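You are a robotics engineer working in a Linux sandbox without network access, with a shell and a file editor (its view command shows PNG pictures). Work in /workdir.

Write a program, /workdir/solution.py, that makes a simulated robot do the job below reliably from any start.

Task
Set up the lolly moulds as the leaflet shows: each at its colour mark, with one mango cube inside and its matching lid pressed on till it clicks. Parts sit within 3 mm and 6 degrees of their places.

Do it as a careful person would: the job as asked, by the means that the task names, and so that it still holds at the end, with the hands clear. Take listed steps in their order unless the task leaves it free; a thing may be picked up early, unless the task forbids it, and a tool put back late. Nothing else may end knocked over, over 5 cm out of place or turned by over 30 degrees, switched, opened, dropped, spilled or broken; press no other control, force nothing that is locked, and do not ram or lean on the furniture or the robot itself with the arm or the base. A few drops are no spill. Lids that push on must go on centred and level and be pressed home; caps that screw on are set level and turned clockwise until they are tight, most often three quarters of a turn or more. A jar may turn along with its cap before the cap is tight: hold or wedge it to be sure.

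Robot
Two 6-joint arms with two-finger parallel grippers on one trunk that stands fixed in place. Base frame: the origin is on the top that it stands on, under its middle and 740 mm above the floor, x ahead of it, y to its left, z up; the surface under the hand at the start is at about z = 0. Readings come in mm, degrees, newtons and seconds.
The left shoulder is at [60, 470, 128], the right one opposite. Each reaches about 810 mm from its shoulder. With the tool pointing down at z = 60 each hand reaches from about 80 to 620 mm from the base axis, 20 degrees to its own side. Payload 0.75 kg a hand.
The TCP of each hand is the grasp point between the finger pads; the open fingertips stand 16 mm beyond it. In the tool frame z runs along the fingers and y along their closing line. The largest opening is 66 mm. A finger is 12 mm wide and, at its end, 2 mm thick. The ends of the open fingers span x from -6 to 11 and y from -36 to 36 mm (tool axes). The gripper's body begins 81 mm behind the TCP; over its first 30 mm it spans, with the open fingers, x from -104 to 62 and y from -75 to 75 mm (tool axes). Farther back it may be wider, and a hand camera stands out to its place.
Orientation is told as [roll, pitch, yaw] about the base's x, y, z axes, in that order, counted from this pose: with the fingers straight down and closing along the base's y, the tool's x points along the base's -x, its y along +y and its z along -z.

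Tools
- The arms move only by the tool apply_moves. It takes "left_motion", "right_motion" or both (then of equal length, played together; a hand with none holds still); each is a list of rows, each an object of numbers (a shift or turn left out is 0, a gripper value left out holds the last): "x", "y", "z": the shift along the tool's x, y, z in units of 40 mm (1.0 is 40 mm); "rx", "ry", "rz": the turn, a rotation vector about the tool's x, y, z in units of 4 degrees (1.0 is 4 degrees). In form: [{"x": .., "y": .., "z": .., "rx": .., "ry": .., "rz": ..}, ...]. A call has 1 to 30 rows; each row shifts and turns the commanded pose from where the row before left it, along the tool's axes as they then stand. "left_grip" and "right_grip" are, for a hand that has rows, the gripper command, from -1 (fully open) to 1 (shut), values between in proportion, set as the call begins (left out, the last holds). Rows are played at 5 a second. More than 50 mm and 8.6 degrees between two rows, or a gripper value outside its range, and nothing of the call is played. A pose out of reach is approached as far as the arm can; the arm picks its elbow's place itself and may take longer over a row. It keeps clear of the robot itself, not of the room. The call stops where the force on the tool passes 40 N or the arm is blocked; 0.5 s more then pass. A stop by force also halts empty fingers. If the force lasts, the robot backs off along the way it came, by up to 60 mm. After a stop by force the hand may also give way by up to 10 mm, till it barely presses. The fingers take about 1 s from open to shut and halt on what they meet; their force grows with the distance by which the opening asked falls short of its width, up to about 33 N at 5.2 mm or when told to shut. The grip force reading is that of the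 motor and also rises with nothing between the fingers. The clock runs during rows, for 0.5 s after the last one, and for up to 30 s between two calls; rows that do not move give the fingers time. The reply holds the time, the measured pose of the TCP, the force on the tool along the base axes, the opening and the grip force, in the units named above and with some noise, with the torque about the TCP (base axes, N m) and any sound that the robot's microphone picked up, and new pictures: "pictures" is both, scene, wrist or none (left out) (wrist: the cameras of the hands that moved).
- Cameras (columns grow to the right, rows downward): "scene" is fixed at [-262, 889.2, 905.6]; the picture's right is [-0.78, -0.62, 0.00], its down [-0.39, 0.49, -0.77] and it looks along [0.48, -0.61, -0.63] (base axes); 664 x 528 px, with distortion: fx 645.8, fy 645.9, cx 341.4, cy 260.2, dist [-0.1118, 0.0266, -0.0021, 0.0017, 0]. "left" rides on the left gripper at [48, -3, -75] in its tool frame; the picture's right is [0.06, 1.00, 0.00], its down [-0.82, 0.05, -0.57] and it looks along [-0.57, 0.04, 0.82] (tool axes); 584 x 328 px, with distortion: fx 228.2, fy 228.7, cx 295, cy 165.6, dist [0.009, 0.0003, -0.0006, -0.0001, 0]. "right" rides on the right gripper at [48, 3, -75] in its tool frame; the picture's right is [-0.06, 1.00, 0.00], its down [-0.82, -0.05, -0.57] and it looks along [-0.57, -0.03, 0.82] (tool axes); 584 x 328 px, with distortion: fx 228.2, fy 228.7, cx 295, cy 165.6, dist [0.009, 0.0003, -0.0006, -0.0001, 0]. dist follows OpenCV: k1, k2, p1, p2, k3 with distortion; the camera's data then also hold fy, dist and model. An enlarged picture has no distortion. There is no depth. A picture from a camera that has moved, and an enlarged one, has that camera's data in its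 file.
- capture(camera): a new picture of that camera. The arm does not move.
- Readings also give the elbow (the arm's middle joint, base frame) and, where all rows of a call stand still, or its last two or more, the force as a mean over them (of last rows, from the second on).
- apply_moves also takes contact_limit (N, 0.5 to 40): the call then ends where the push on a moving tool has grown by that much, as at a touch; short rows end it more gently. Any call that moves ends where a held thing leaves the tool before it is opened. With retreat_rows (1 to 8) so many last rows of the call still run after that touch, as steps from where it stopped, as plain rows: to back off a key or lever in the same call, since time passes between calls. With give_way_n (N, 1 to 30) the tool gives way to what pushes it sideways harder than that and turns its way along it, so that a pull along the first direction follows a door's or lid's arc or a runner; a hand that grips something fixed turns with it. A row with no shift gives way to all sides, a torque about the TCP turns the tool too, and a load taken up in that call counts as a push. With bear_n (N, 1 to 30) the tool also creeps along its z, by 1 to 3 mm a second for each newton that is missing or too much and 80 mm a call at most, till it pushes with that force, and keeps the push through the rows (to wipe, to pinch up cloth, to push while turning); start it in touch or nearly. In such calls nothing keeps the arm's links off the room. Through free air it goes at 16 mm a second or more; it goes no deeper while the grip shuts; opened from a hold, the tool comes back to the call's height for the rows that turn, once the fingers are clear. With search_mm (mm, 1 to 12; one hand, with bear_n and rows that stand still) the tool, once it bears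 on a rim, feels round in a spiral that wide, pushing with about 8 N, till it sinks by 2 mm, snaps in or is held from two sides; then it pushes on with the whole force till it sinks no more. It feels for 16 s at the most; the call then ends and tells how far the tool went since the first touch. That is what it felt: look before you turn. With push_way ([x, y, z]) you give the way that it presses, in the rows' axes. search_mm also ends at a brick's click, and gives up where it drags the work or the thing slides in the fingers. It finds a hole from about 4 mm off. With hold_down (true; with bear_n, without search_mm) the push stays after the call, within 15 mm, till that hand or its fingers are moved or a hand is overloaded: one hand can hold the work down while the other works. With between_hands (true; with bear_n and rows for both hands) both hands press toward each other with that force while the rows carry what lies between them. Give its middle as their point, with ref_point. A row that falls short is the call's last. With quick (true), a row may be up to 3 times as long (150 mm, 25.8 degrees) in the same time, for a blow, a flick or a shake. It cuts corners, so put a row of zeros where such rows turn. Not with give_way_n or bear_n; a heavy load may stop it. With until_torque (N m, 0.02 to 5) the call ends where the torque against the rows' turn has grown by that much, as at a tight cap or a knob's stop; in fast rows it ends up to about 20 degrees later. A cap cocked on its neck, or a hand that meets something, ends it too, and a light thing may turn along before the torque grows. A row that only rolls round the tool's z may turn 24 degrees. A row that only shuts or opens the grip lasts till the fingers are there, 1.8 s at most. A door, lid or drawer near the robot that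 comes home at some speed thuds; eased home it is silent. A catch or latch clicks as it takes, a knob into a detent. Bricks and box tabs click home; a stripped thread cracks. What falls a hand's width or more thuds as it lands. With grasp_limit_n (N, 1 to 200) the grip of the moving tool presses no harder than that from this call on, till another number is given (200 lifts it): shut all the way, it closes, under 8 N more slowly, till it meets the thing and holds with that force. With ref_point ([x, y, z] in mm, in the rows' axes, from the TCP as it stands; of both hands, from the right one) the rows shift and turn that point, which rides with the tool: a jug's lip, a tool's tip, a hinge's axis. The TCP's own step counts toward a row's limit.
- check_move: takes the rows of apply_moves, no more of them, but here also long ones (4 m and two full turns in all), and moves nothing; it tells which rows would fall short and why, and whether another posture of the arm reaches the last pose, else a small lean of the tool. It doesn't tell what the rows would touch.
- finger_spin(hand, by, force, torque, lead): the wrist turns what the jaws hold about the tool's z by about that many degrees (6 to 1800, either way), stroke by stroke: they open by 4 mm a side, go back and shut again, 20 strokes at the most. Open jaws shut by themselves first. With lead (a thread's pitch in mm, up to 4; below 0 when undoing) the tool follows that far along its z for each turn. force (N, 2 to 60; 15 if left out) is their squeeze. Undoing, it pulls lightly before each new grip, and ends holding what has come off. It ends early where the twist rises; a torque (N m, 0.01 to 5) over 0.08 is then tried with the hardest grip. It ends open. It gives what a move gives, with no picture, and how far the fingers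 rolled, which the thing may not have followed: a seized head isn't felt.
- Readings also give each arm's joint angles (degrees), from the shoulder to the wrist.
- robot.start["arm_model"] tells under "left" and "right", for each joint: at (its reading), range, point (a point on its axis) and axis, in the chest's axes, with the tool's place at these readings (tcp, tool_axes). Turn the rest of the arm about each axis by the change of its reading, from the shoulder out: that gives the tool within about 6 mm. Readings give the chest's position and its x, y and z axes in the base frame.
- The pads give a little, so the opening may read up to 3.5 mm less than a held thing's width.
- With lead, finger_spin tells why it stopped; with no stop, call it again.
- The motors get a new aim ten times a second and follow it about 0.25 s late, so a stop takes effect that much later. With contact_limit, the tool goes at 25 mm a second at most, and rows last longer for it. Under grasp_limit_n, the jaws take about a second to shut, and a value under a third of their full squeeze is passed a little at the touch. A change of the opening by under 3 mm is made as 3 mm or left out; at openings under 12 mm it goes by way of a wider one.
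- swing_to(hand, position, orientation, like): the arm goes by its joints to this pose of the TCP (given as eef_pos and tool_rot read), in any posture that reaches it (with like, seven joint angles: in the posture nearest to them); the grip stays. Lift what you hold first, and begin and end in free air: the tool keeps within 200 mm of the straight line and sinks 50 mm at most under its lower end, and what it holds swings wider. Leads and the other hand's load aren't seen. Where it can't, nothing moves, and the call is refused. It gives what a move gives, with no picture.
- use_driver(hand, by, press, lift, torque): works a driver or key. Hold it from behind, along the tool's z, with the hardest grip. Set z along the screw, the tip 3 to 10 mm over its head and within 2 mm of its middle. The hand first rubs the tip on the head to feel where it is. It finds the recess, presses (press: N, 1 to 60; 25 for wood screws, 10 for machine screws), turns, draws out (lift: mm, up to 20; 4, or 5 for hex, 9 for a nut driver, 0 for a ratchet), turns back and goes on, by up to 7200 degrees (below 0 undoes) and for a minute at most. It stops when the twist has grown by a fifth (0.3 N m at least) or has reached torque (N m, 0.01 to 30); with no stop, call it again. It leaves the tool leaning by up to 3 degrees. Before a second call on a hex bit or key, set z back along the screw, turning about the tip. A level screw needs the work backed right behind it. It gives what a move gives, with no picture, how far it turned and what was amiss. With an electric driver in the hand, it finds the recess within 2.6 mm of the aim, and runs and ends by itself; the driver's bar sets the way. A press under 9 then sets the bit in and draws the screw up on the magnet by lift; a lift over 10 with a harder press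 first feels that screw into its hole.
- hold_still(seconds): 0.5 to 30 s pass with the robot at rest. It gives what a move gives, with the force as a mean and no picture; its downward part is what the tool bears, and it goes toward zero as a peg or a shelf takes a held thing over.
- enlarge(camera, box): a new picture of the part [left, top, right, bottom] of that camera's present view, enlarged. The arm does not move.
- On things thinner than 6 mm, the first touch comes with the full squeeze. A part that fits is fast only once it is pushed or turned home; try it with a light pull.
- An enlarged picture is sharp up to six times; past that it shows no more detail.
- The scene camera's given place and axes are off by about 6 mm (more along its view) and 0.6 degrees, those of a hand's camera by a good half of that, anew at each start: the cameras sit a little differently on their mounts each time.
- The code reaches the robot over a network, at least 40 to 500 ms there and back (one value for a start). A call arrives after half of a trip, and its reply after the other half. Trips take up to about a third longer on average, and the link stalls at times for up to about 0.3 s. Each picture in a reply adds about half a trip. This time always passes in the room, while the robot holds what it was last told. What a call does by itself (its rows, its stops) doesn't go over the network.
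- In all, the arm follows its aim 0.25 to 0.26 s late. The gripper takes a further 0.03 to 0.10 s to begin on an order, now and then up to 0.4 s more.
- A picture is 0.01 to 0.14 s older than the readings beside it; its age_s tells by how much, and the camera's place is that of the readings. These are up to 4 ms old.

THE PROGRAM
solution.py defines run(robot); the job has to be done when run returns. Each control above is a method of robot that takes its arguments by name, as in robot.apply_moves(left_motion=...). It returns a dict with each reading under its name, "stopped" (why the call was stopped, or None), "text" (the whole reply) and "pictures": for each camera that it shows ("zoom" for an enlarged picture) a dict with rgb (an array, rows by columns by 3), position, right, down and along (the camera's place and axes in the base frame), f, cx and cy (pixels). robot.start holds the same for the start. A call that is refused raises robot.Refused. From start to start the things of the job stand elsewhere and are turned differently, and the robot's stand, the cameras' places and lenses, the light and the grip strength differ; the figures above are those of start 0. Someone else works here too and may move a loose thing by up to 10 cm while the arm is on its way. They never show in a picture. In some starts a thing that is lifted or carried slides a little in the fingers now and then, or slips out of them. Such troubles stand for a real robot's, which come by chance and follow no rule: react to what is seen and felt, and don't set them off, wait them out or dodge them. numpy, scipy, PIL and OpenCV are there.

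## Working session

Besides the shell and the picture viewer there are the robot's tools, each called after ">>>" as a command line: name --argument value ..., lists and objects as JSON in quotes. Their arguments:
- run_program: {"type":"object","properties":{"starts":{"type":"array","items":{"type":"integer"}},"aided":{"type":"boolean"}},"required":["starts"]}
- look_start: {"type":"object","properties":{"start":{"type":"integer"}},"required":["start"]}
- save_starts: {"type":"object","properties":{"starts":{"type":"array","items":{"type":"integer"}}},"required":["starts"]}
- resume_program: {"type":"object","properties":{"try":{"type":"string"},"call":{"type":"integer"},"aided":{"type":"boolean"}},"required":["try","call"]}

Start 0 reads:
t: 0.0
left_eef_pos: [306.3, 285.7, 329.5]
left_tool_rot: [0.5, 0.6, -0.1]
left_ft_force: [0.1, 0.6, -0.5]
left_moment: [-0.01, -0.01, -0.03]
left_width: 66.0
left_gripper_force: 0.0
left_joint angles: [36.9, -6.3, 0.0, 77.5, 0.0, 109.6, 36.7]
left_elbow: [80.9, 454.0, 433.2]
right_eef_pos: [350.8, -44.6, 231.3]
right_tool_rot: [-0.4, 0.3, 0.1]
right_ft_force: [0.8, 2.0, 0.3]
right_moment: [-0.02, 0.01, 0.02]
right_width: 66.0
right_gripper_force: 0.0
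right_joint angles: [55.6, 39.9, 0.0, 28.3, 0.1, 112.3, 55.5]
right_elbow: [195.1, -273.0, 320.0]
chest position: [-0.0, -0.1, 128.0]
chest axes: [[1.0, 0.0, 0.0], [0.0, 1.0, 0.0], [0.0, 0.0, 1.0]]
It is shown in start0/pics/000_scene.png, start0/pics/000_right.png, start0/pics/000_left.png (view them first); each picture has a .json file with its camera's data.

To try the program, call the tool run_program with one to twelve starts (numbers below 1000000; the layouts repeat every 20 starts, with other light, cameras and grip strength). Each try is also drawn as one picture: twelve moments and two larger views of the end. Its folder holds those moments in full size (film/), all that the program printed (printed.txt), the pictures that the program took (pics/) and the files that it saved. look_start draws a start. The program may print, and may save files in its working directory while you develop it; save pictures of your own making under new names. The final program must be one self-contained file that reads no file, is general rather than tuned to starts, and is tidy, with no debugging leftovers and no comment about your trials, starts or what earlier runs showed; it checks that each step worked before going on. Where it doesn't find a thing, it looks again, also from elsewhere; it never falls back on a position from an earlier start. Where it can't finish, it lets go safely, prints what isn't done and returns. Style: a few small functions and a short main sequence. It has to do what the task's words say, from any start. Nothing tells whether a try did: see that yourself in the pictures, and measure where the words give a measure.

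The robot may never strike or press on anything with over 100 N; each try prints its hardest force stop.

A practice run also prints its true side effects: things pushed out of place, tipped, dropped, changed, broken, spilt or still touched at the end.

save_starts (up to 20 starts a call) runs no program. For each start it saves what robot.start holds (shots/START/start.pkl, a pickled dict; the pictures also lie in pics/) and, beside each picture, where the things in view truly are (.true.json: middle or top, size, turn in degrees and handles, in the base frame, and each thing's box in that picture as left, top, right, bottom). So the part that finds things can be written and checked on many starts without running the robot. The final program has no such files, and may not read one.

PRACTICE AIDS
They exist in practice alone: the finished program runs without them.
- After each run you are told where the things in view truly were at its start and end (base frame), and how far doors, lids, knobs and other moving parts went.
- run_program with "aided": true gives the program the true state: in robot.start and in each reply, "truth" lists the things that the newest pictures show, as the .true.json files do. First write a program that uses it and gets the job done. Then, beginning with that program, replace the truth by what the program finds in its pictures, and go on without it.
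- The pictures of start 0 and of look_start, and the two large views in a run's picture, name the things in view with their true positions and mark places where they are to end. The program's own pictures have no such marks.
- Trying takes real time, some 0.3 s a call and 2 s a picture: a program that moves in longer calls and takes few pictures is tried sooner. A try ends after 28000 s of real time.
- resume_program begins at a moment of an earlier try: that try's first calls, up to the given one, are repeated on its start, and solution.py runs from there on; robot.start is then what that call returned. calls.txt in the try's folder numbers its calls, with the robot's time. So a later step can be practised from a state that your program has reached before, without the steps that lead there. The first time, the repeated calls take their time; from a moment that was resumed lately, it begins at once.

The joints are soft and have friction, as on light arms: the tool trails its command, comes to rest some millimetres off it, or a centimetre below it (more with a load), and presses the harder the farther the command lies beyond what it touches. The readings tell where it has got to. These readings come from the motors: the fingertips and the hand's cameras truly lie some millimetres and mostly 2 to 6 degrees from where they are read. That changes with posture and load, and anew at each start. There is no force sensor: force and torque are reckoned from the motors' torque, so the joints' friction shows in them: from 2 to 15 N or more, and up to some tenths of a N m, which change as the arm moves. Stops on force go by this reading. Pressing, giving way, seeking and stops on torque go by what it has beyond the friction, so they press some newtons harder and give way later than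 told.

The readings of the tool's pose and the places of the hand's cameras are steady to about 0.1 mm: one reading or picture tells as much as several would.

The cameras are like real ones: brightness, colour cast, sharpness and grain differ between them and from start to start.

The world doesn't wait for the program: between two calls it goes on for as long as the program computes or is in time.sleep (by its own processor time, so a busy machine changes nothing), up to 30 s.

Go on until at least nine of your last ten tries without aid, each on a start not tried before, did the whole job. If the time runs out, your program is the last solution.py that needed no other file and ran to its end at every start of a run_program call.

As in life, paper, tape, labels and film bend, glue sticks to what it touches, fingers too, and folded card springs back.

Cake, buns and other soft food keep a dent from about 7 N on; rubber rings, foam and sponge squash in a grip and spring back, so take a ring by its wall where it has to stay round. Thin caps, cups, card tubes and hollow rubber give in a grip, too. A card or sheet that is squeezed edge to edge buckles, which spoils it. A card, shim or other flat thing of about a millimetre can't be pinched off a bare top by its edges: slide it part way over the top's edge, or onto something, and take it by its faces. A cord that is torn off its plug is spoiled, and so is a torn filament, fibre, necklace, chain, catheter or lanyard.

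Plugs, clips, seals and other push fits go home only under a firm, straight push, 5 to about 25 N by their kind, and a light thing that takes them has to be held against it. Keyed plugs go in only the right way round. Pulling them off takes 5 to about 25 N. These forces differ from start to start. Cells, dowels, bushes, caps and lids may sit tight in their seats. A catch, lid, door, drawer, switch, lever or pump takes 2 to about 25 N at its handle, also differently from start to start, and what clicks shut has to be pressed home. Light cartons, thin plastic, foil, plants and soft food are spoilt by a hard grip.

```bash
cd /workdir; ls -laR . | head -50; cat start0/pics/*.json; nproc; free -g; python3 -V
```

```text
.:
total 16
drwxr-xr-x  4 agent agent 4096 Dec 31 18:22 .
drwxr-xr-x 22 root  root  4096 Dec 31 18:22 ..
drwxr-xr-x  2 agent agent 4096 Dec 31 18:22 pics
drwxr-xr-x  3 agent agent 4096 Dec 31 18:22 start0

./pics:
total 8
drwxr-xr-x 2 agent agent 4096 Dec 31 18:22 .
drwxr-xr-x 4 agent agent 4096 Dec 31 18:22 ..

./start0:
total 12
drwxr-xr-x 3 agent agent 4096 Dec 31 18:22 .
drwxr-xr-x 4 agent agent 4096 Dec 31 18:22 ..
drwxr-xr-x 2 agent agent 4096 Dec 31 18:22 pics

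./start0/pics:
total 1180
drwxr-xr-x 2 agent agent   4096 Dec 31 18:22 .
drwxr-xr-x 3 agent agent   4096 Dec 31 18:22 ..
-rw-r--r-- 1 agent agent    273 Jan  1  1970 000_left.json
-rw-r--r-- 1 agent agent 300162 Jan  1  1970 000_left.png
-rw-r--r-- 1 agent agent    274 Jan  1  1970 000_right.json
-rw-r--r-- 1 agent agent 298468 Jan  1  1970 000_right.png
-rw-r--r-- 1 agent agent    276 Jan  1  1970 000_scene.json
-rw-r--r-- 1 agent agent 584151 Jan  1  1970 000_scene.png
{"position": [260.2, 282.3, 404.8], "right": [-0.0579, 0.9983, 0.0097], "down": [0.8234, 0.0421, 0.5658], "along": [0.5644, 0.0408, -0.8245], "f": 228.2, "cx": 295.0, "cy": 165.6, "fy": 228.7, "dist": [0.009, 0.0003, -0.0006, -0.0001, 0], "model": "radial", "age_s": 0.031}{"position": [304.1, -40.8, 305.7], "right": [0.058, 0.9983, -0.0073], "down": [0.8204, -0.0435, 0.5702], "along": [0.5689, -0.0391, -0.8215], "f": 228.2, "cx": 295.0, "cy": 165.6, "fy": 228.7, "dist": [0.009, 0.0003, -0.0006, -0.0001, 0], "model": "radial", "age_s": 0.035}{"position": [-262.0, 889.2, 905.6], "right": [-0.7819, -0.6234, 0.0], "down": [-0.3941, 0.4942, -0.7749], "along": [0.4831, -0.6059, -0.6321], "f": 645.8, "cx": 341.4, "cy": 260.2, "fy": 645.9, "dist": [-0.1118, 0.0266, -0.0021, 0.0017, 0], "model": "radial", "age_s": 0.017}2
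               total        used        free      shared  buff/cache   available
Mem:               3           0           3           0           0           3
Swap:              0           0           0
Python 3.13.15
```

View /workdir/start0/pics/000_scene.png

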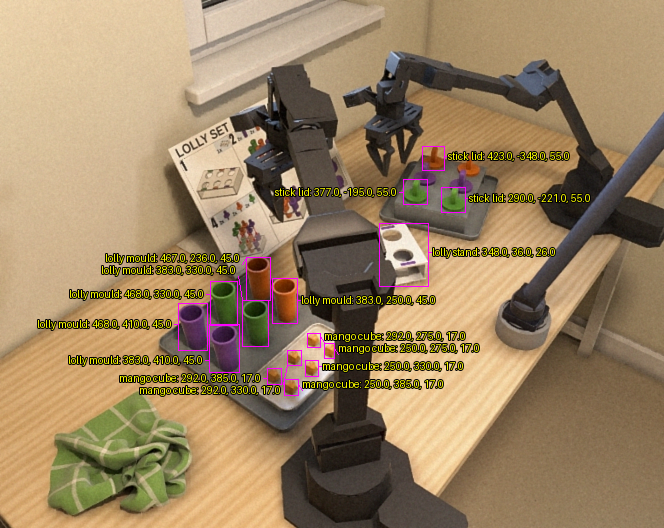

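View /workdir/start0/pics/000_right.png

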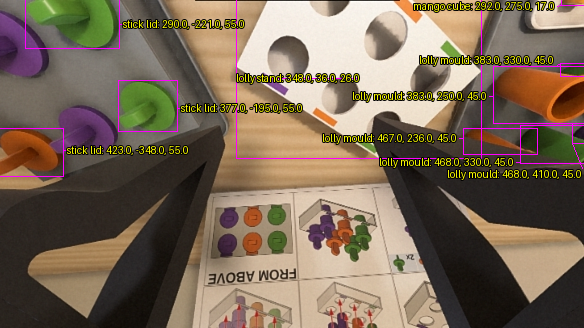

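View /workdir/start0/pics/000_left.png

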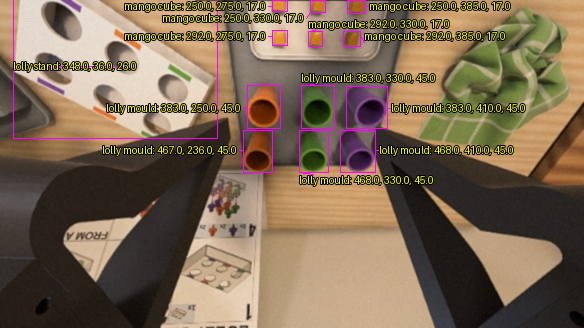

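>>> save_starts --starts '[0,1,2,3,4,5,6,7,8,9,10,11,12,13,14,15,16,17,18,19]'

```text
shots/0: start.pkl, pics/000_scene.true.json, pics/000_right.true.json, pics/000_left.true.json
shots/1: start.pkl, pics/000_scene.true.json, pics/000_right.true.json, pics/000_left.true.json
shots/2: start.pkl, pics/000_scene.true.json, pics/000_right.true.json, pics/000_left.true.json
shots/3: start.pkl, pics/000_scene.true.json, pics/000_right.true.json, pics/000_left.true.json
shots/4: start.pkl, pics/000_scene.true.json, pics/000_right.true.json, pics/000_left.true.json
shots/5: start.pkl, pics/000_scene.true.json, pics/000_right.true.json, pics/000_left.true.json
shots/6: start.pkl, pics/000_scene.true.json, pics/000_right.true.json, pics/000_left.true.json
shots/7: start.pkl, pics/000_scene.true.json, pics/000_right.true.json, pics/000_left.true.json
shots/8: start.pkl, pics/000_scene.true.json, pics/000_right.true.json, pics/000_left.true.json
shots/9: start.pkl, pics/000_scene.true.json, pics/000_right.true.json, pics/000_left.true.json
shots/10: start.pkl, pics/000_scene.true.json, pics/000_right.true.json, pics/000_left.true.json
shots/11: start.pkl, pics/000_scene.true.json, pics/000_right.true.json, pics/000_left.true.json
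shots/12: start.pkl, pics/000_scene.true.json, pics/000_right.true.json, pics/000_left.true.json
shots/13: start.pkl, pics/000_scene.true.json, pics/000_right.true.json, pics/000_left.true.json
shots/14: start.pkl, pics/000_scene.true.json, pics/000_right.true.json, pics/000_left.true.json
shots/15: start.pkl, pics/000_scene.true.json, pics/000_right.true.json, pics/000_left.true.json
shots/16: start.pkl, pics/000_scene.true.json, pics/000_right.true.json, pics/000_left.true.json
shots/17: start.pkl, pics/000_scene.true.json, pics/000_right.true.json, pics/000_left.true.json
shots/18: start.pkl, pics/000_scene.true.json, pics/000_right.true.json, pics/000_left.true.json
shots/19: start.pkl, pics/000_scene.true.json, pics/000_right.true.json, pics/000_left.true.json
```

```bash
cd /workdir; ls -R shots/0; cat shots/0/pics/000_scene.true.json; echo; python3 -c "
import pickle
d=pickle.load(open('shots/0/start.pkl','rb'))
for k,v in d.items():
    if k=='pictures':
        for c,p in v.items(): print(c,{a:(b if a!='rgb' else b.shape) for a,b in p.items()})
    else: print(k,':',v)
"; pip list 2>/dev/null
```

```text
shots/0:
pics
start.pkl

shots/0/pics:
000_left.json
000_left.png
000_left.true.json
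000_right.json
000_right.png
000_right.true.json
000_scene.json
000_scene.png
000_scene.true.json
{"time_s": 0.0, "things": [{"name": "lolly stand", "centre": [348.0, 36.0, 26.0], "size": [224.0, 140.0, 52.0], "yaw": -126.0, "tilt": 0, "foot_top_z": [0.0, 52.0], "box": [379, 223, 428, 286]}, {"name": "lolly mould", "centre": [383.0, 330.0, 45.0], "size": [48.0, 48.0, 82.0], "yaw": -90.0, "tilt": 0, "foot_top_z": [4.0, 86.0], "box": [242, 300, 268, 346]}, {"name": "mango cube", "centre": [250.0, 385.0, 17.0], "size": [22.0, 19.0, 20.0], "yaw": -90.0, "tilt": 3, "foot_top_z": [7.0, 28.0], "box": [284, 379, 298, 395]}, {"name": "lolly mould", "centre": [468.0, 330.0, 45.0], "size": [48.0, 48.0, 82.0], "yaw": -90.0, "tilt": 0, "foot_top_z": [4.0, 86.0], "box": [210, 281, 237, 325]}, {"name": "mango cube", "centre": [292.0, 385.0, 17.0], "size": [22.0, 19.0, 20.0], "yaw": -90.0, "tilt": 3, "foot_top_z": [7.0, 28.0], "box": [267, 368, 281, 384]}, {"name": "lolly mould", "centre": [383.0, 250.0, 45.0], "size": [48.0, 48.0, 82.0], "yaw": -90.0, "tilt": 0, "foot_top_z": [4.0, 86.0], "box": [272, 278, 297, 323]}, {"name": "mango cube", "centre": [250.0, 330.0, 17.0], "size": [22.0, 19.0, 20.0], "yaw": -90.0, "tilt": 3, "foot_top_z": [7.0, 28.0], "box": [305, 360, 318, 376]}, {"name": "lolly mould", "centre": [467.0, 236.0, 45.0], "size": [48.0, 48.0, 82.0], "yaw": 91.0, "tilt": 0, "foot_top_z": [4.0, 86.0], "box": [246, 257, 270, 300]}, {"name": "mango cube", "centre": [292.0, 330.0, 17.0], "size": [22.0, 19.0, 20.0], "yaw": -90.0, "tilt": 3, "foot_top_z": [7.0, 28.0], "box": [287, 350, 301, 365]}, {"name": "lolly mould", "centre": [383.0, 410.0, 45.0], "size": [48.0, 48.0, 82.0], "yaw": -90.0, "tilt": 0, "foot_top_z": [4.0, 86.0], "box": [209, 324, 239, 372]}, {"name": "mango cube",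 "centre": [250.0, 275.0, 17.0], "size": [22.0, 19.0, 20.0], "yaw": -90.0, "tilt": 3, "foot_top_z": [7.0, 28.0], "box": [324, 343, 334, 358]}, {"name": "lolly mould", "centre": [468.0, 410.0, 45.0], "size": [48.0, 48.0, 82.0], "yaw": -90.0, "tilt": 0, "foot_top_z": [4.0, 86.0], "box": [178, 303, 207, 350]}, {"name": "mango cube", "centre": [292.0, 275.0, 17.0], "size": [22.0, 19.0, 20.0], "yaw": -90.0, "tilt": 3, "foot_top_z": [7.0, 28.0], "box": [307, 333, 320, 347]}, {"name": "stick lid", "centre": [377.0, -195.0, 55.0], "size": [54.0, 54.0, 85.0], "yaw": -73.0, "tilt": 0, "foot_top_z": [12.0, 97.0], "box": [403, 179, 427, 204]}, {"name": "stick lid", "centre": [290.0, -221.0, 55.0], "size": [54.0, 54.0, 85.0], "yaw": -73.0, "tilt": 0, "foot_top_z": [12.0, 97.0], "box": [441, 187, 465, 212]}, {"name": "stick lid", "centre": [423.0, -348.0, 55.0], "size": [54.0, 54.0, 85.0], "yaw": -73.0, "tilt": 0, "foot_top_z": [12.0, 97.0], "box": [422, 146, 444, 170]}]}
stopped : None
text : t: 0.0
left_eef_pos: [306.3, 285.7, 329.5]
left_tool_rot: [0.5, 0.6, -0.1]
left_ft_force: [0.1, 0.6, -0.5]
left_moment: [-0.01, -0.01, -0.03]
left_width: 66.0
left_gripper_force: 0.0
left_joint angles: [36.9, -6.3, 0.0, 77.5, 0.0, 109.6, 36.7]
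left_elbow: [80.9, 454.0, 433.2]
right_eef_pos: [350.8, -44.6, 231.3]
right_tool_rot: [-0.4, 0.3, 0.1]
right_ft_force: [0.8, 2.0, 0.3]
right_moment: [-0.02, 0.01, 0.02]
right_width: 66.0
right_gripper_force: 0.0
right_joint angles: [55.6, 39.9, 0.0, 28.3, 0.1, 112.3, 55.5]
right_elbow: [195.1, -273.0, 320.0]
chest position: [-0.0, -0.1, 128.0]
chest axes: [[1.0, 0.0, 0.0], [0.0, 1.0, 0.0], [0.0, 0.0, 1.0]]
t : 0.0
left_eef_pos : [306.3, 285.7, 329.5]
left_tool_rot : [0.5, 0.6, -0.1]
left_ft_force : [0.1, 0.6, -0.5]
left_moment : [-0.01, -0.01, -0.03]
left_width : 66.0
left_gripper_force : 0.0
left_joint angles : [36.9, -6.3, 0.0, 77.5, 0.0, 109.6, 36.7]
left_elbow : [80.9, 454.0, 433.2]
right_eef_pos : [350.8, -44.6, 231.3]
right_tool_rot : [-0.4, 0.3, 0.1]
right_ft_force : [0.8, 2.0, 0.3]
right_moment : [-0.02, 0.01, 0.02]
right_width : 66.0
right_gripper_force : 0.0
right_joint angles : [55.6, 39.9, 0.0, 28.3, 0.1, 112.3, 55.5]
right_elbow : [195.1, -273.0, 320.0]
chest position : [-0.0, -0.1, 128.0]
chest axes : [[1.0, 0.0, 0.0], [0.0, 1.0, 0.0], [0.0, 0.0, 1.0]]
scene {'position': array([-262. ,  889.2,  905.6]), 'right': array([-0.7819, -0.6234,  0.    ]), 'down': array([-0.3941,  0.4942, -0.7749]), 'along': array([ 0.4831, -0.6059, -0.6321]), 'f': 645.8, 'cx': 341.4, 'cy': 260.2, 'fy': 645.9, 'dist': array([-0.1118,  0.0266, -0.0021,  0.0017,  0.    ]), 'model': 'radial', 'age_s': 0.017, 'rgb': (528, 664, 3)}
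right {'position': array([304.1, -40.8, 305.7]), 'right': array([ 0.058 ,  0.9983, -0.0073]), 'down': array([ 0.8204, -0.0435,  0.5702]), 'along': array([ 0.5689, -0.0391, -0.8215]), 'f': 228.2, 'cx': 295.0, 'cy': 165.6, 'fy': 228.7, 'dist': array([ 0.009 ,  0.0003, -0.0006, -0.0001,  0.    ]), 'model': 'radial', 'age_s': 0.035, 'rgb': (328, 584, 3)}
left {'position': array([260.2, 282.3, 404.8]), 'right': array([-0.0579,  0.9983,  0.0097]), 'down': array([0.8234, 0.0421, 0.5658]), 'along': array([ 0.5644,  0.0408, -0.8245]), 'f': 228.2, 'cx': 295.0, 'cy': 165.6, 'fy': 228.7, 'dist': array([ 0.009 ,  0.0003, -0.0006, -0.0001,  0.    ]), 'model': 'radial', 'age_s': 0.031, 'rgb': (328, 584, 3)}
arm_model : {'left': {'at': [36.85, -6.27, 0.0, 77.51, -0.03, 109.61, 36.74], 'range': [[-175.0, 175.0], [-104.0, 70.0], [0.0, 0.0], [2.0, 178.0], [-175.0, 175.0], [-105.0, 126.0], [-175.0, 175.0]], 'point': [[60.0, 470.0, -48.0], [60.0, 470.0, 0.0], [60.0, 470.0, 0.0], [81.2, 454.1, 304.7], [232.7, 340.6, 369.0], [308.5, 283.8, 401.2], [307.3, 284.7, 296.5]], 'axis': [[0.0, 0.0, -1.0], [0.5998, 0.8002, 0.0], [0.0, 0.0, 0.0], [0.5998, 0.8002, 0.0], [-0.7577, 0.5679, -0.3215], [0.5996, 0.8003, 0.0005], [0.0116, -0.0093, 0.9999]], 'slides': [False, False, False, False, False, False, False], 'tcp': [306.2, 285.6, 201.5], 'tool_axes': [[-0.9999, 0.001, 0.0108], [0.0011, 1.0, 0.0093], [-0.0108, 0.0093, -0.9999]]}, 'right': {'at': [55.63, 39.95, 0.0, 28.3, 0.07, 112.28, 55.48], 'range': [[-175.0, 175.0], [-104.0, 70.0], [0.0, 0.0], [2.0, 178.0], [-175.0, 175.0], [-105.0, 126.0], [-175.0, 175.0]], 'point': [[60.0, -470.0, -48.0], [60.0, -470.0, 0.0], [60.0, -470.0, 0.0], [194.5, -273.3, 191.8], [299.4, -120.0, 265.9], [351.9, -43.3, 302.9], [351.2, -44.1, 198.2]], 'axis': [[0.0, 0.0, 1.0],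 [-0.8254, 0.5646, 0.0], [0.0, 0.0, 0.0], [-0.8254, 0.5646, 0.0], [0.5244, 0.7666, 0.3705], [-0.8256, 0.5642, 0.0012], [-0.0062, -0.0071, -1.0]], 'slides': [False, False, False, False, False, False, False], 'tcp': [350.7, -44.7, 103.2], 'tool_axes': [[-1.0, -0.0023, 0.0055], [-0.0023, 1.0, -0.0071], [-0.0054, -0.0071, -1.0]]}}
```

```bash
cd /workdir; python3 -c "
import cv2,numpy as np
print(cv2.__version__,np.__version__)
for g in range(5):
    ims=[cv2.imread(f'shots/{s}/pics/000_scene.png') for s in range(g*4,g*4+4)]
    for s,i in enumerate(ims): cv2.putText(i,str(g*4+s),(10,30),0,1,(0,0,255),2)
    cv2.imwrite(f'/tmp/m{g}.png',np.vstack([np.hstack(ims[:2]),np.hstack(ims[2:])]))
"
python3 - <<'E'
import json,pickle
for s in range(20):
    T={}
    for c in ['scene','left','right']:
        for t in json.load(open(f'/workdir/shots/{s}/pics/000_{c}.true.json'))['things']:
            T[(t['name'],tuple(t['centre']))]=t
    d=pickle.load(open(f'/workdir/shots/{s}/start.pkl','rb'))
    print('START',s,d['left_eef_pos'],d['right_eef_pos'],d['pictures']['scene']['position'], d['chest position'])
    names=sorted(set(k[0] for k in T))
    for n in names:
        L=[t for k,t in sorted(T.items()) if k[0]==n]
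        print('  ',n,L[0]['size'],L[0]['foot_top_z'],' '.join(f"({t['centre'][0]:.0f},{t['centre'][1]:.0f};{t['yaw']:.0f})" for t in L))
E
```

```text
4.12.0 2.3.5
START 0 [306.3, 285.7, 329.5] [350.8, -44.6, 231.3] [-262.   889.2  905.6] [-0.0, -0.1, 128.0]
   lolly mould [48.0, 48.0, 82.0] [4.0, 86.0] (383,250;-90) (383,330;-90) (383,410;-90) (467,236;91) (468,330;-90) (468,410;-90)
   lolly stand [224.0, 140.0, 52.0] [0.0, 52.0] (348,36;-126)
   mango cube [22.0, 19.0, 20.0] [7.0, 28.0] (250,275;-90) (250,330;-90) (250,385;-90) (292,275;-90) (292,330;-90) (292,385;-90)
   stick lid [54.0, 54.0, 85.0] [12.0, 97.0] (290,-221;-73) (377,-195;-73) (423,-348;-73)
START 1 [338.3, 352.4, 305.0] [288.5, -15.1, 228.2] [ -23.2   97.5 1035.9] [0.0, 0.0, 127.9]
   lolly mould [48.0, 48.0, 82.0] [4.0, 86.0] (383,250;-90) (383,330;-90) (383,410;-90) (468,250;-90) (468,330;-90) (468,410;-90)
   lolly stand [224.0, 140.0, 52.0] [0.0, 52.0] (352,3;162)
   mango cube [22.0, 19.0, 20.0] [7.0, 28.0] (250,275;-90) (250,330;-90) (250,385;-90) (292,275;-90) (292,330;-90) (292,385;-90)
   stick lid [54.0, 54.0, 85.0] [12.0, 97.0] (322,-207;-88) (412,-204;-88) (418,-364;-88)
START 2 [322.1, 267.0, 263.5] [287.2, -28.0, 228.6] [ -5.2 800.  440.3] [-0.1, 0.0, 128.0]
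   lolly mould [48.0, 48.0, 82.0] [4.0, 86.0] (370,215;-91) (372,295;-91) (374,375;-91) (457,293;-91) (459,373;-91) (561,245;37)
   lolly stand [224.0, 140.0, 52.0] [0.0, 52.0] (354,0;15)
   mango cube [22.0, 19.0, 20.0] [7.0, 28.0] (238,243;-91) (240,298;-91) (241,353;-91) (280,242;-91) (282,297;-91) (283,352;-91)
   stick lid [54.0, 54.0, 85.0] [12.0, 97.0] (318,-250;-90) (408,-410;-90) (408,-250;-90)
START 3 [356.1, 217.8, 230.0] [330.9, -124.3, 269.2] [-293.5  560.4  436.5] [0.1, 0.1, 128.0]
   lolly mould [48.0, 48.0, 82.0] [4.0, 86.0] (383,150;-90) (383,230;-90) (383,310;-90) (468,150;-90) (468,230;-90) (468,310;-90)
   lolly stand [224.0, 140.0, 52.0] [0.0, 52.0] (337,-68;3)
   mango cube [22.0, 19.0, 20.0] [7.0, 28.0] (250,175;-90) (250,230;-90) (250,285;-90) (292,175;-90) (292,230;-90) (292,285;-90)
   stick lid [54.0, 54.0, 85.0] [12.0, 97.0] (347,-288;-106) (390,-466;-106) (434,-312;-106)
START 4 [310.9, 167.5, 229.7] [329.0, -127.5, 230.0] [-190.3  397.1  785.8] [0.1, -0.0, 127.9]
   lolly mould [48.0, 48.0, 82.0] [4.0, 86.0] (383,150;-90) (383,230;-90) (383,310;-90) (449,158;10) (468,230;-90) (468,310;-90)
   lolly stand [224.0, 140.0, 52.0] [0.0, 52.0] (377,-56;-159)
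   mango cube [22.0, 19.0, 20.0] [7.0, 28.0] (250,175;-90) (250,230;-90) (250,285;-90) (292,175;-90) (292,230;-90) (292,285;-90)
   stick lid [54.0, 54.0, 85.0] [12.0, 97.0] (339,-301;-95) (415,-469;-95) (429,-309;-95)
START 5 [315.8, 156.7, 230.0] [333.0, -115.2, 228.4] [-215.3 -644.4 1176.4] [-0.0, 0.1, 128.1]
   lolly mould [48.0, 48.0, 82.0] [4.0, 86.0] (375,327;-88) (378,247;-88) (381,167;-88) (460,330;-88) (463,250;-88) (495,159;83)
   lolly stand [224.0, 140.0, 52.0] [0.0, 52.0] (326,-56;-3)
   mango cube [22.0, 19.0, 20.0] [7.0, 28.0] (243,296;-88) (246,241;-88) (248,186;-88) (285,298;-88) (288,243;-88) (290,188;-88)
   stick lid [54.0, 54.0, 85.0] [12.0, 97.0] (316,-287;-77) (404,-266;-77) (441,-421;-77)
START 6 [347.9, 58.2, 228.4] [363.6, -204.9, 230.0] [-387.3  721.6  856.6] [0.1, -0.0, 128.1]
   lolly mould [48.0, 48.0, 82.0] [4.0, 86.0] (318,257;-89) (319,97;-89) (319,177;-89) (403,258;-89) (404,98;-89) (404,178;-89)
   lolly stand [224.0, 140.0, 52.0] [0.0, 52.0] (274,-114;-149)
   mango cube [22.0, 19.0, 20.0] [7.0, 28.0] (186,176;-89) (186,231;-89) (187,121;-89) (228,176;-89) (228,231;-89) (229,121;-89)
   stick lid [54.0, 54.0, 85.0] [12.0, 97.0] (254,-367;-89) (344,-365;-89) (346,-525;-89)
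START 7 [356.1, 288.5, 272.2] [340.3, -92.8, 228.8] [-135.7  406.6  872.8] [-0.1, 0.1, 127.9]
   lolly mould [48.0, 48.0, 82.0] [4.0, 86.0] (381,217;-90) (381,297;-90) (381,377;-90) (466,217;-90) (466,297;-90) (466,377;-90)
   lolly stand [224.0, 140.0, 52.0] [0.0, 52.0] (357,-18;-5)
   mango cube [22.0, 19.0, 20.0] [7.0, 28.0] (248,351;-90) (249,241;-90) (249,296;-90) (290,351;-90) (291,241;-90) (291,296;-90)
   stick lid [54.0, 54.0, 85.0] [12.0, 97.0] (327,-260;-90) (416,-420;-90) (417,-260;-90)
START 8 [291.6, 300.1, 334.2] [351.1, -39.0, 228.2] [-142.9 1172.2  407.1] [0.2, -0.2, 128.1]
   lolly mould [48.0, 48.0, 82.0] [4.0, 86.0] (383,250;-90) (383,330;-90) (383,410;-90) (468,330;-90) (468,410;-90) (496,261;176)
   lolly stand [224.0, 140.0, 52.0] [0.0, 52.0] (375,45;81)
   mango cube [22.0, 19.0, 20.0] [7.0, 28.0] (250,275;-90) (250,330;-90) (250,385;-90) (292,275;-90) (292,330;-90) (292,385;-90)
   stick lid [54.0, 54.0, 85.0] [12.0, 97.0] (306,-211;-80) (395,-196;-80) (421,-354;-80)
START 9 [312.5, 164.3, 229.9] [323.8, -141.3, 267.3] [139.  625.3 755.1] [-0.0, -0.1, 127.9]
   lolly mould [48.0, 48.0, 82.0] [4.0, 86.0] (365,328;-88) (368,248;-88) (371,168;-88) (450,331;-88) (453,251;-88) (456,171;-88)
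   lolly stand [224.0, 140.0, 52.0] [0.0, 52.0] (367,-72;-87)
   mango cube [22.0, 19.0, 20.0] [7.0, 28.0] (234,297;-88) (236,242;-88) (238,187;-88) (276,299;-88) (278,244;-88) (280,189;-88)
   stick lid [54.0, 54.0, 85.0] [12.0, 97.0] (317,-285;-81) (406,-272;-81) (430,-430;-81)
START 10 [362.5, 207.2, 230.1] [345.1, -73.2, 228.8] [137.  843.  329.6] [-0.0, -0.1, 128.0]
   lolly mould [48.0, 48.0, 82.0] [4.0, 86.0] (376,274;-166) (383,200;-90) (383,360;-90) (468,200;-90) (468,280;-90) (468,360;-90)
   lolly stand [224.0, 140.0, 52.0] [0.0, 52.0] (347,-76;-10)
   mango cube [22.0, 19.0, 20.0] [7.0, 28.0] (250,225;-90) (250,280;-90) (250,335;-90) (292,225;-90) (292,280;-90) (292,335;-90)
   stick lid [54.0, 54.0, 85.0] [12.0, 97.0] (298,-279;-79) (386,-261;-79) (417,-418;-79)
START 11 [328.4, 128.4, 229.1] [320.4, -147.7, 229.8] [-510.1  636.3  802.9] [-0.1, 0.1, 128.0]
   lolly mould [48.0, 48.0, 82.0] [4.0, 86.0] (365,273;-86) (371,194;-86) (376,114;-86) (449,105;173) (450,279;-86) (456,199;-86)
   lolly stand [224.0, 140.0, 52.0] [0.0, 52.0] (378,-102;-169)
   mango cube [22.0, 19.0, 20.0] [7.0, 28.0] (235,239;-86) (238,184;-86) (242,129;-86) (277,242;-86) (280,187;-86) (284,132;-86)
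   stick lid [54.0, 54.0, 85.0] [12.0, 97.0] (332,-345;-93) (413,-509;-93) (421,-349;-93)
START 12 [400.4, 415.6, 270.7] [286.6, -34.7, 272.6] [  19.9  145.6 1055. ] [0.0, 0.2, 128.1]
   lolly mould [48.0, 48.0, 82.0] [4.0, 86.0] (376,424;-88) (378,344;-88) (381,264;-88) (461,427;-88) (463,347;-88) (465,267;-88)
   lolly stand [224.0, 140.0, 52.0] [0.0, 52.0] (381,7;17)
   mango cube [22.0, 19.0, 20.0] [7.0, 28.0] (244,395;-88) (246,340;-88) (247,285;-88) (286,396;-88) (288,341;-88) (289,286;-88)
   stick lid [54.0, 54.0, 85.0] [12.0, 97.0] (302,-365;-93) (310,-205;-93) (392,-369;-93)
START 13 [329.6, 124.7, 229.3] [316.4, -155.1, 279.3] [-584.3 1433.3 1479.6] [0.0, -0.1, 127.9]
   lolly mould [48.0, 48.0, 82.0] [4.0, 86.0] (333,150;-90) (333,310;-90) (351,217;-73) (407,143;163) (418,230;-90) (418,310;-90)
   lolly stand [224.0, 140.0, 52.0] [0.0, 52.0] (280,-102;133)
   mango cube [22.0, 19.0, 20.0] [7.0, 28.0] (200,175;-90) (242,230;-90) (242,285;-90)
   stick lid [54.0, 54.0, 85.0] [12.0, 97.0] (252,-320;-88) (254,-400;-88) (257,-480;-88) (342,-317;-88) (344,-397;-88) (347,-477;-88)
START 14 [301.7, 290.2, 347.0] [395.6, -469.1, 203.6] [ 81.9 880.2 330.4] [0.1, 0.1, 127.8]
   lolly mould [48.0, 48.0, 82.0] [4.0, 86.0] (383,250;-90) (383,330;-90) (383,410;-90) (468,250;-90) (468,330;-90) (468,410;-90)
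   lolly stand [224.0, 140.0, 52.0] [0.0, 52.0] (390,37;-95)
   mango cube [22.0, 19.0, 20.0] [7.0, 28.0] (250,275;-90) (250,330;-90) (250,385;-90) (292,275;-90) (292,330;-90) (292,385;-90)
   stick lid [54.0, 54.0, 85.0] [12.0, 97.0] (325,-208;-96) (399,-376;-96) (415,-217;-96)
START 15 [298.2, 189.1, 256.4] [276.1, -82.6, 263.2] [131.3 801.9 491.7] [0.0, 0.1, 127.8]
   lolly mould [48.0, 48.0, 82.0] [4.0, 86.0] (383,200;-90) (383,280;-90) (383,360;-90) (468,280;-90) (468,360;-90) (477,210;-99)
   lolly stand [224.0, 140.0, 52.0] [0.0, 52.0] (412,-20;96)
   mango cube [22.0, 19.0, 20.0] [7.0, 28.0] (250,225;-90) (250,280;-90) (250,335;-90) (292,225;-90) (292,280;-90) (292,335;-90)
   stick lid [54.0, 54.0, 85.0] [12.0, 97.0] (316,-254;-82) (405,-242;-82) (427,-400;-82)
START 16 [342.9, 79.4, 228.5] [323.0, -140.2, 229.7] [-106.4 -692.1  766.6] [0.0, 0.0, 128.1]
   lolly mould [48.0, 48.0, 82.0] [4.0, 86.0] (365,259;-88) (367,179;-88) (370,99;-88) (450,262;-88) (452,182;-88) (455,102;-88)
   lolly stand [224.0, 140.0, 52.0] [0.0, 52.0] (362,-119;-84)
   mango cube [22.0, 19.0, 20.0] [7.0, 28.0] (233,230;-88) (235,175;-88) (237,120;-88) (275,231;-88) (277,176;-88) (279,121;-88)
   stick lid [54.0, 54.0, 85.0] [12.0, 97.0] (332,-327;-102) (387,-502;-102) (420,-346;-102)
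START 17 [362.0, 207.9, 230.0] [327.6, -131.5, 229.4] [ 114.4 -666.8  849.1] [-0.2, 0.2, 128.0]
   lolly mould [48.0, 48.0, 82.0] [4.0, 86.0] (371,228;-90) (371,308;-90) (372,148;-90) (456,228;-90) (456,308;-90) (490,123;107)
   lolly stand [224.0, 140.0, 52.0] [0.0, 52.0] (394,-58;-79)
   mango cube [22.0, 19.0, 20.0] [7.0, 28.0] (238,282;-90) (239,172;-90) (239,227;-90) (280,282;-90) (281,172;-90) (281,227;-90)
   stick lid [54.0, 54.0, 85.0] [12.0, 97.0] (308,-301;-85) (397,-293;-85) (411,-453;-85)
START 18 [420.5, 422.1, 230.0] [351.1, -42.1, 228.3] [-226.9  936.2  895. ] [-0.0, 0.1, 127.8]
   lolly mould [48.0, 48.0, 82.0] [4.0, 86.0] (363,418;-85) (371,338;-85) (378,258;-85) (448,425;-85) (455,346;-85) (462,266;-85)
   lolly stand [224.0, 140.0, 52.0] [0.0, 52.0] (325,-12;143)
   mango cube [22.0, 19.0, 20.0] [7.0, 28.0] (234,381;-85) (239,326;-85) (244,271;-85) (275,384;-85) (280,330;-85) (285,275;-85)
   stick lid [54.0, 54.0, 85.0] [12.0, 97.0] (322,-217;-90) (412,-376;-90) (412,-216;-90)
START 19 [360.9, 210.3, 229.7] [320.7, -145.1, 230.0] [-87.6 462.4 828.2] [-0.1, 0.1, 128.0]
   lolly mould [48.0, 48.0, 82.0] [4.0, 86.0] (333,150;-90) (333,230;-90) (333,310;-90) (418,230;-90) (418,310;-90) (439,130;64)
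   lolly stand [224.0, 140.0, 52.0] [0.0, 52.0] (273,-72;-57)
   mango cube [22.0, 19.0, 20.0] [7.0, 28.0] (200,175;-90) (200,230;-90) (200,285;-90) (242,175;-90) (242,230;-90) (242,285;-90)
   stick lid [54.0, 54.0, 85.0] [12.0, 97.0] (262,-298;-82) (351,-286;-82) (372,-444;-82)
```

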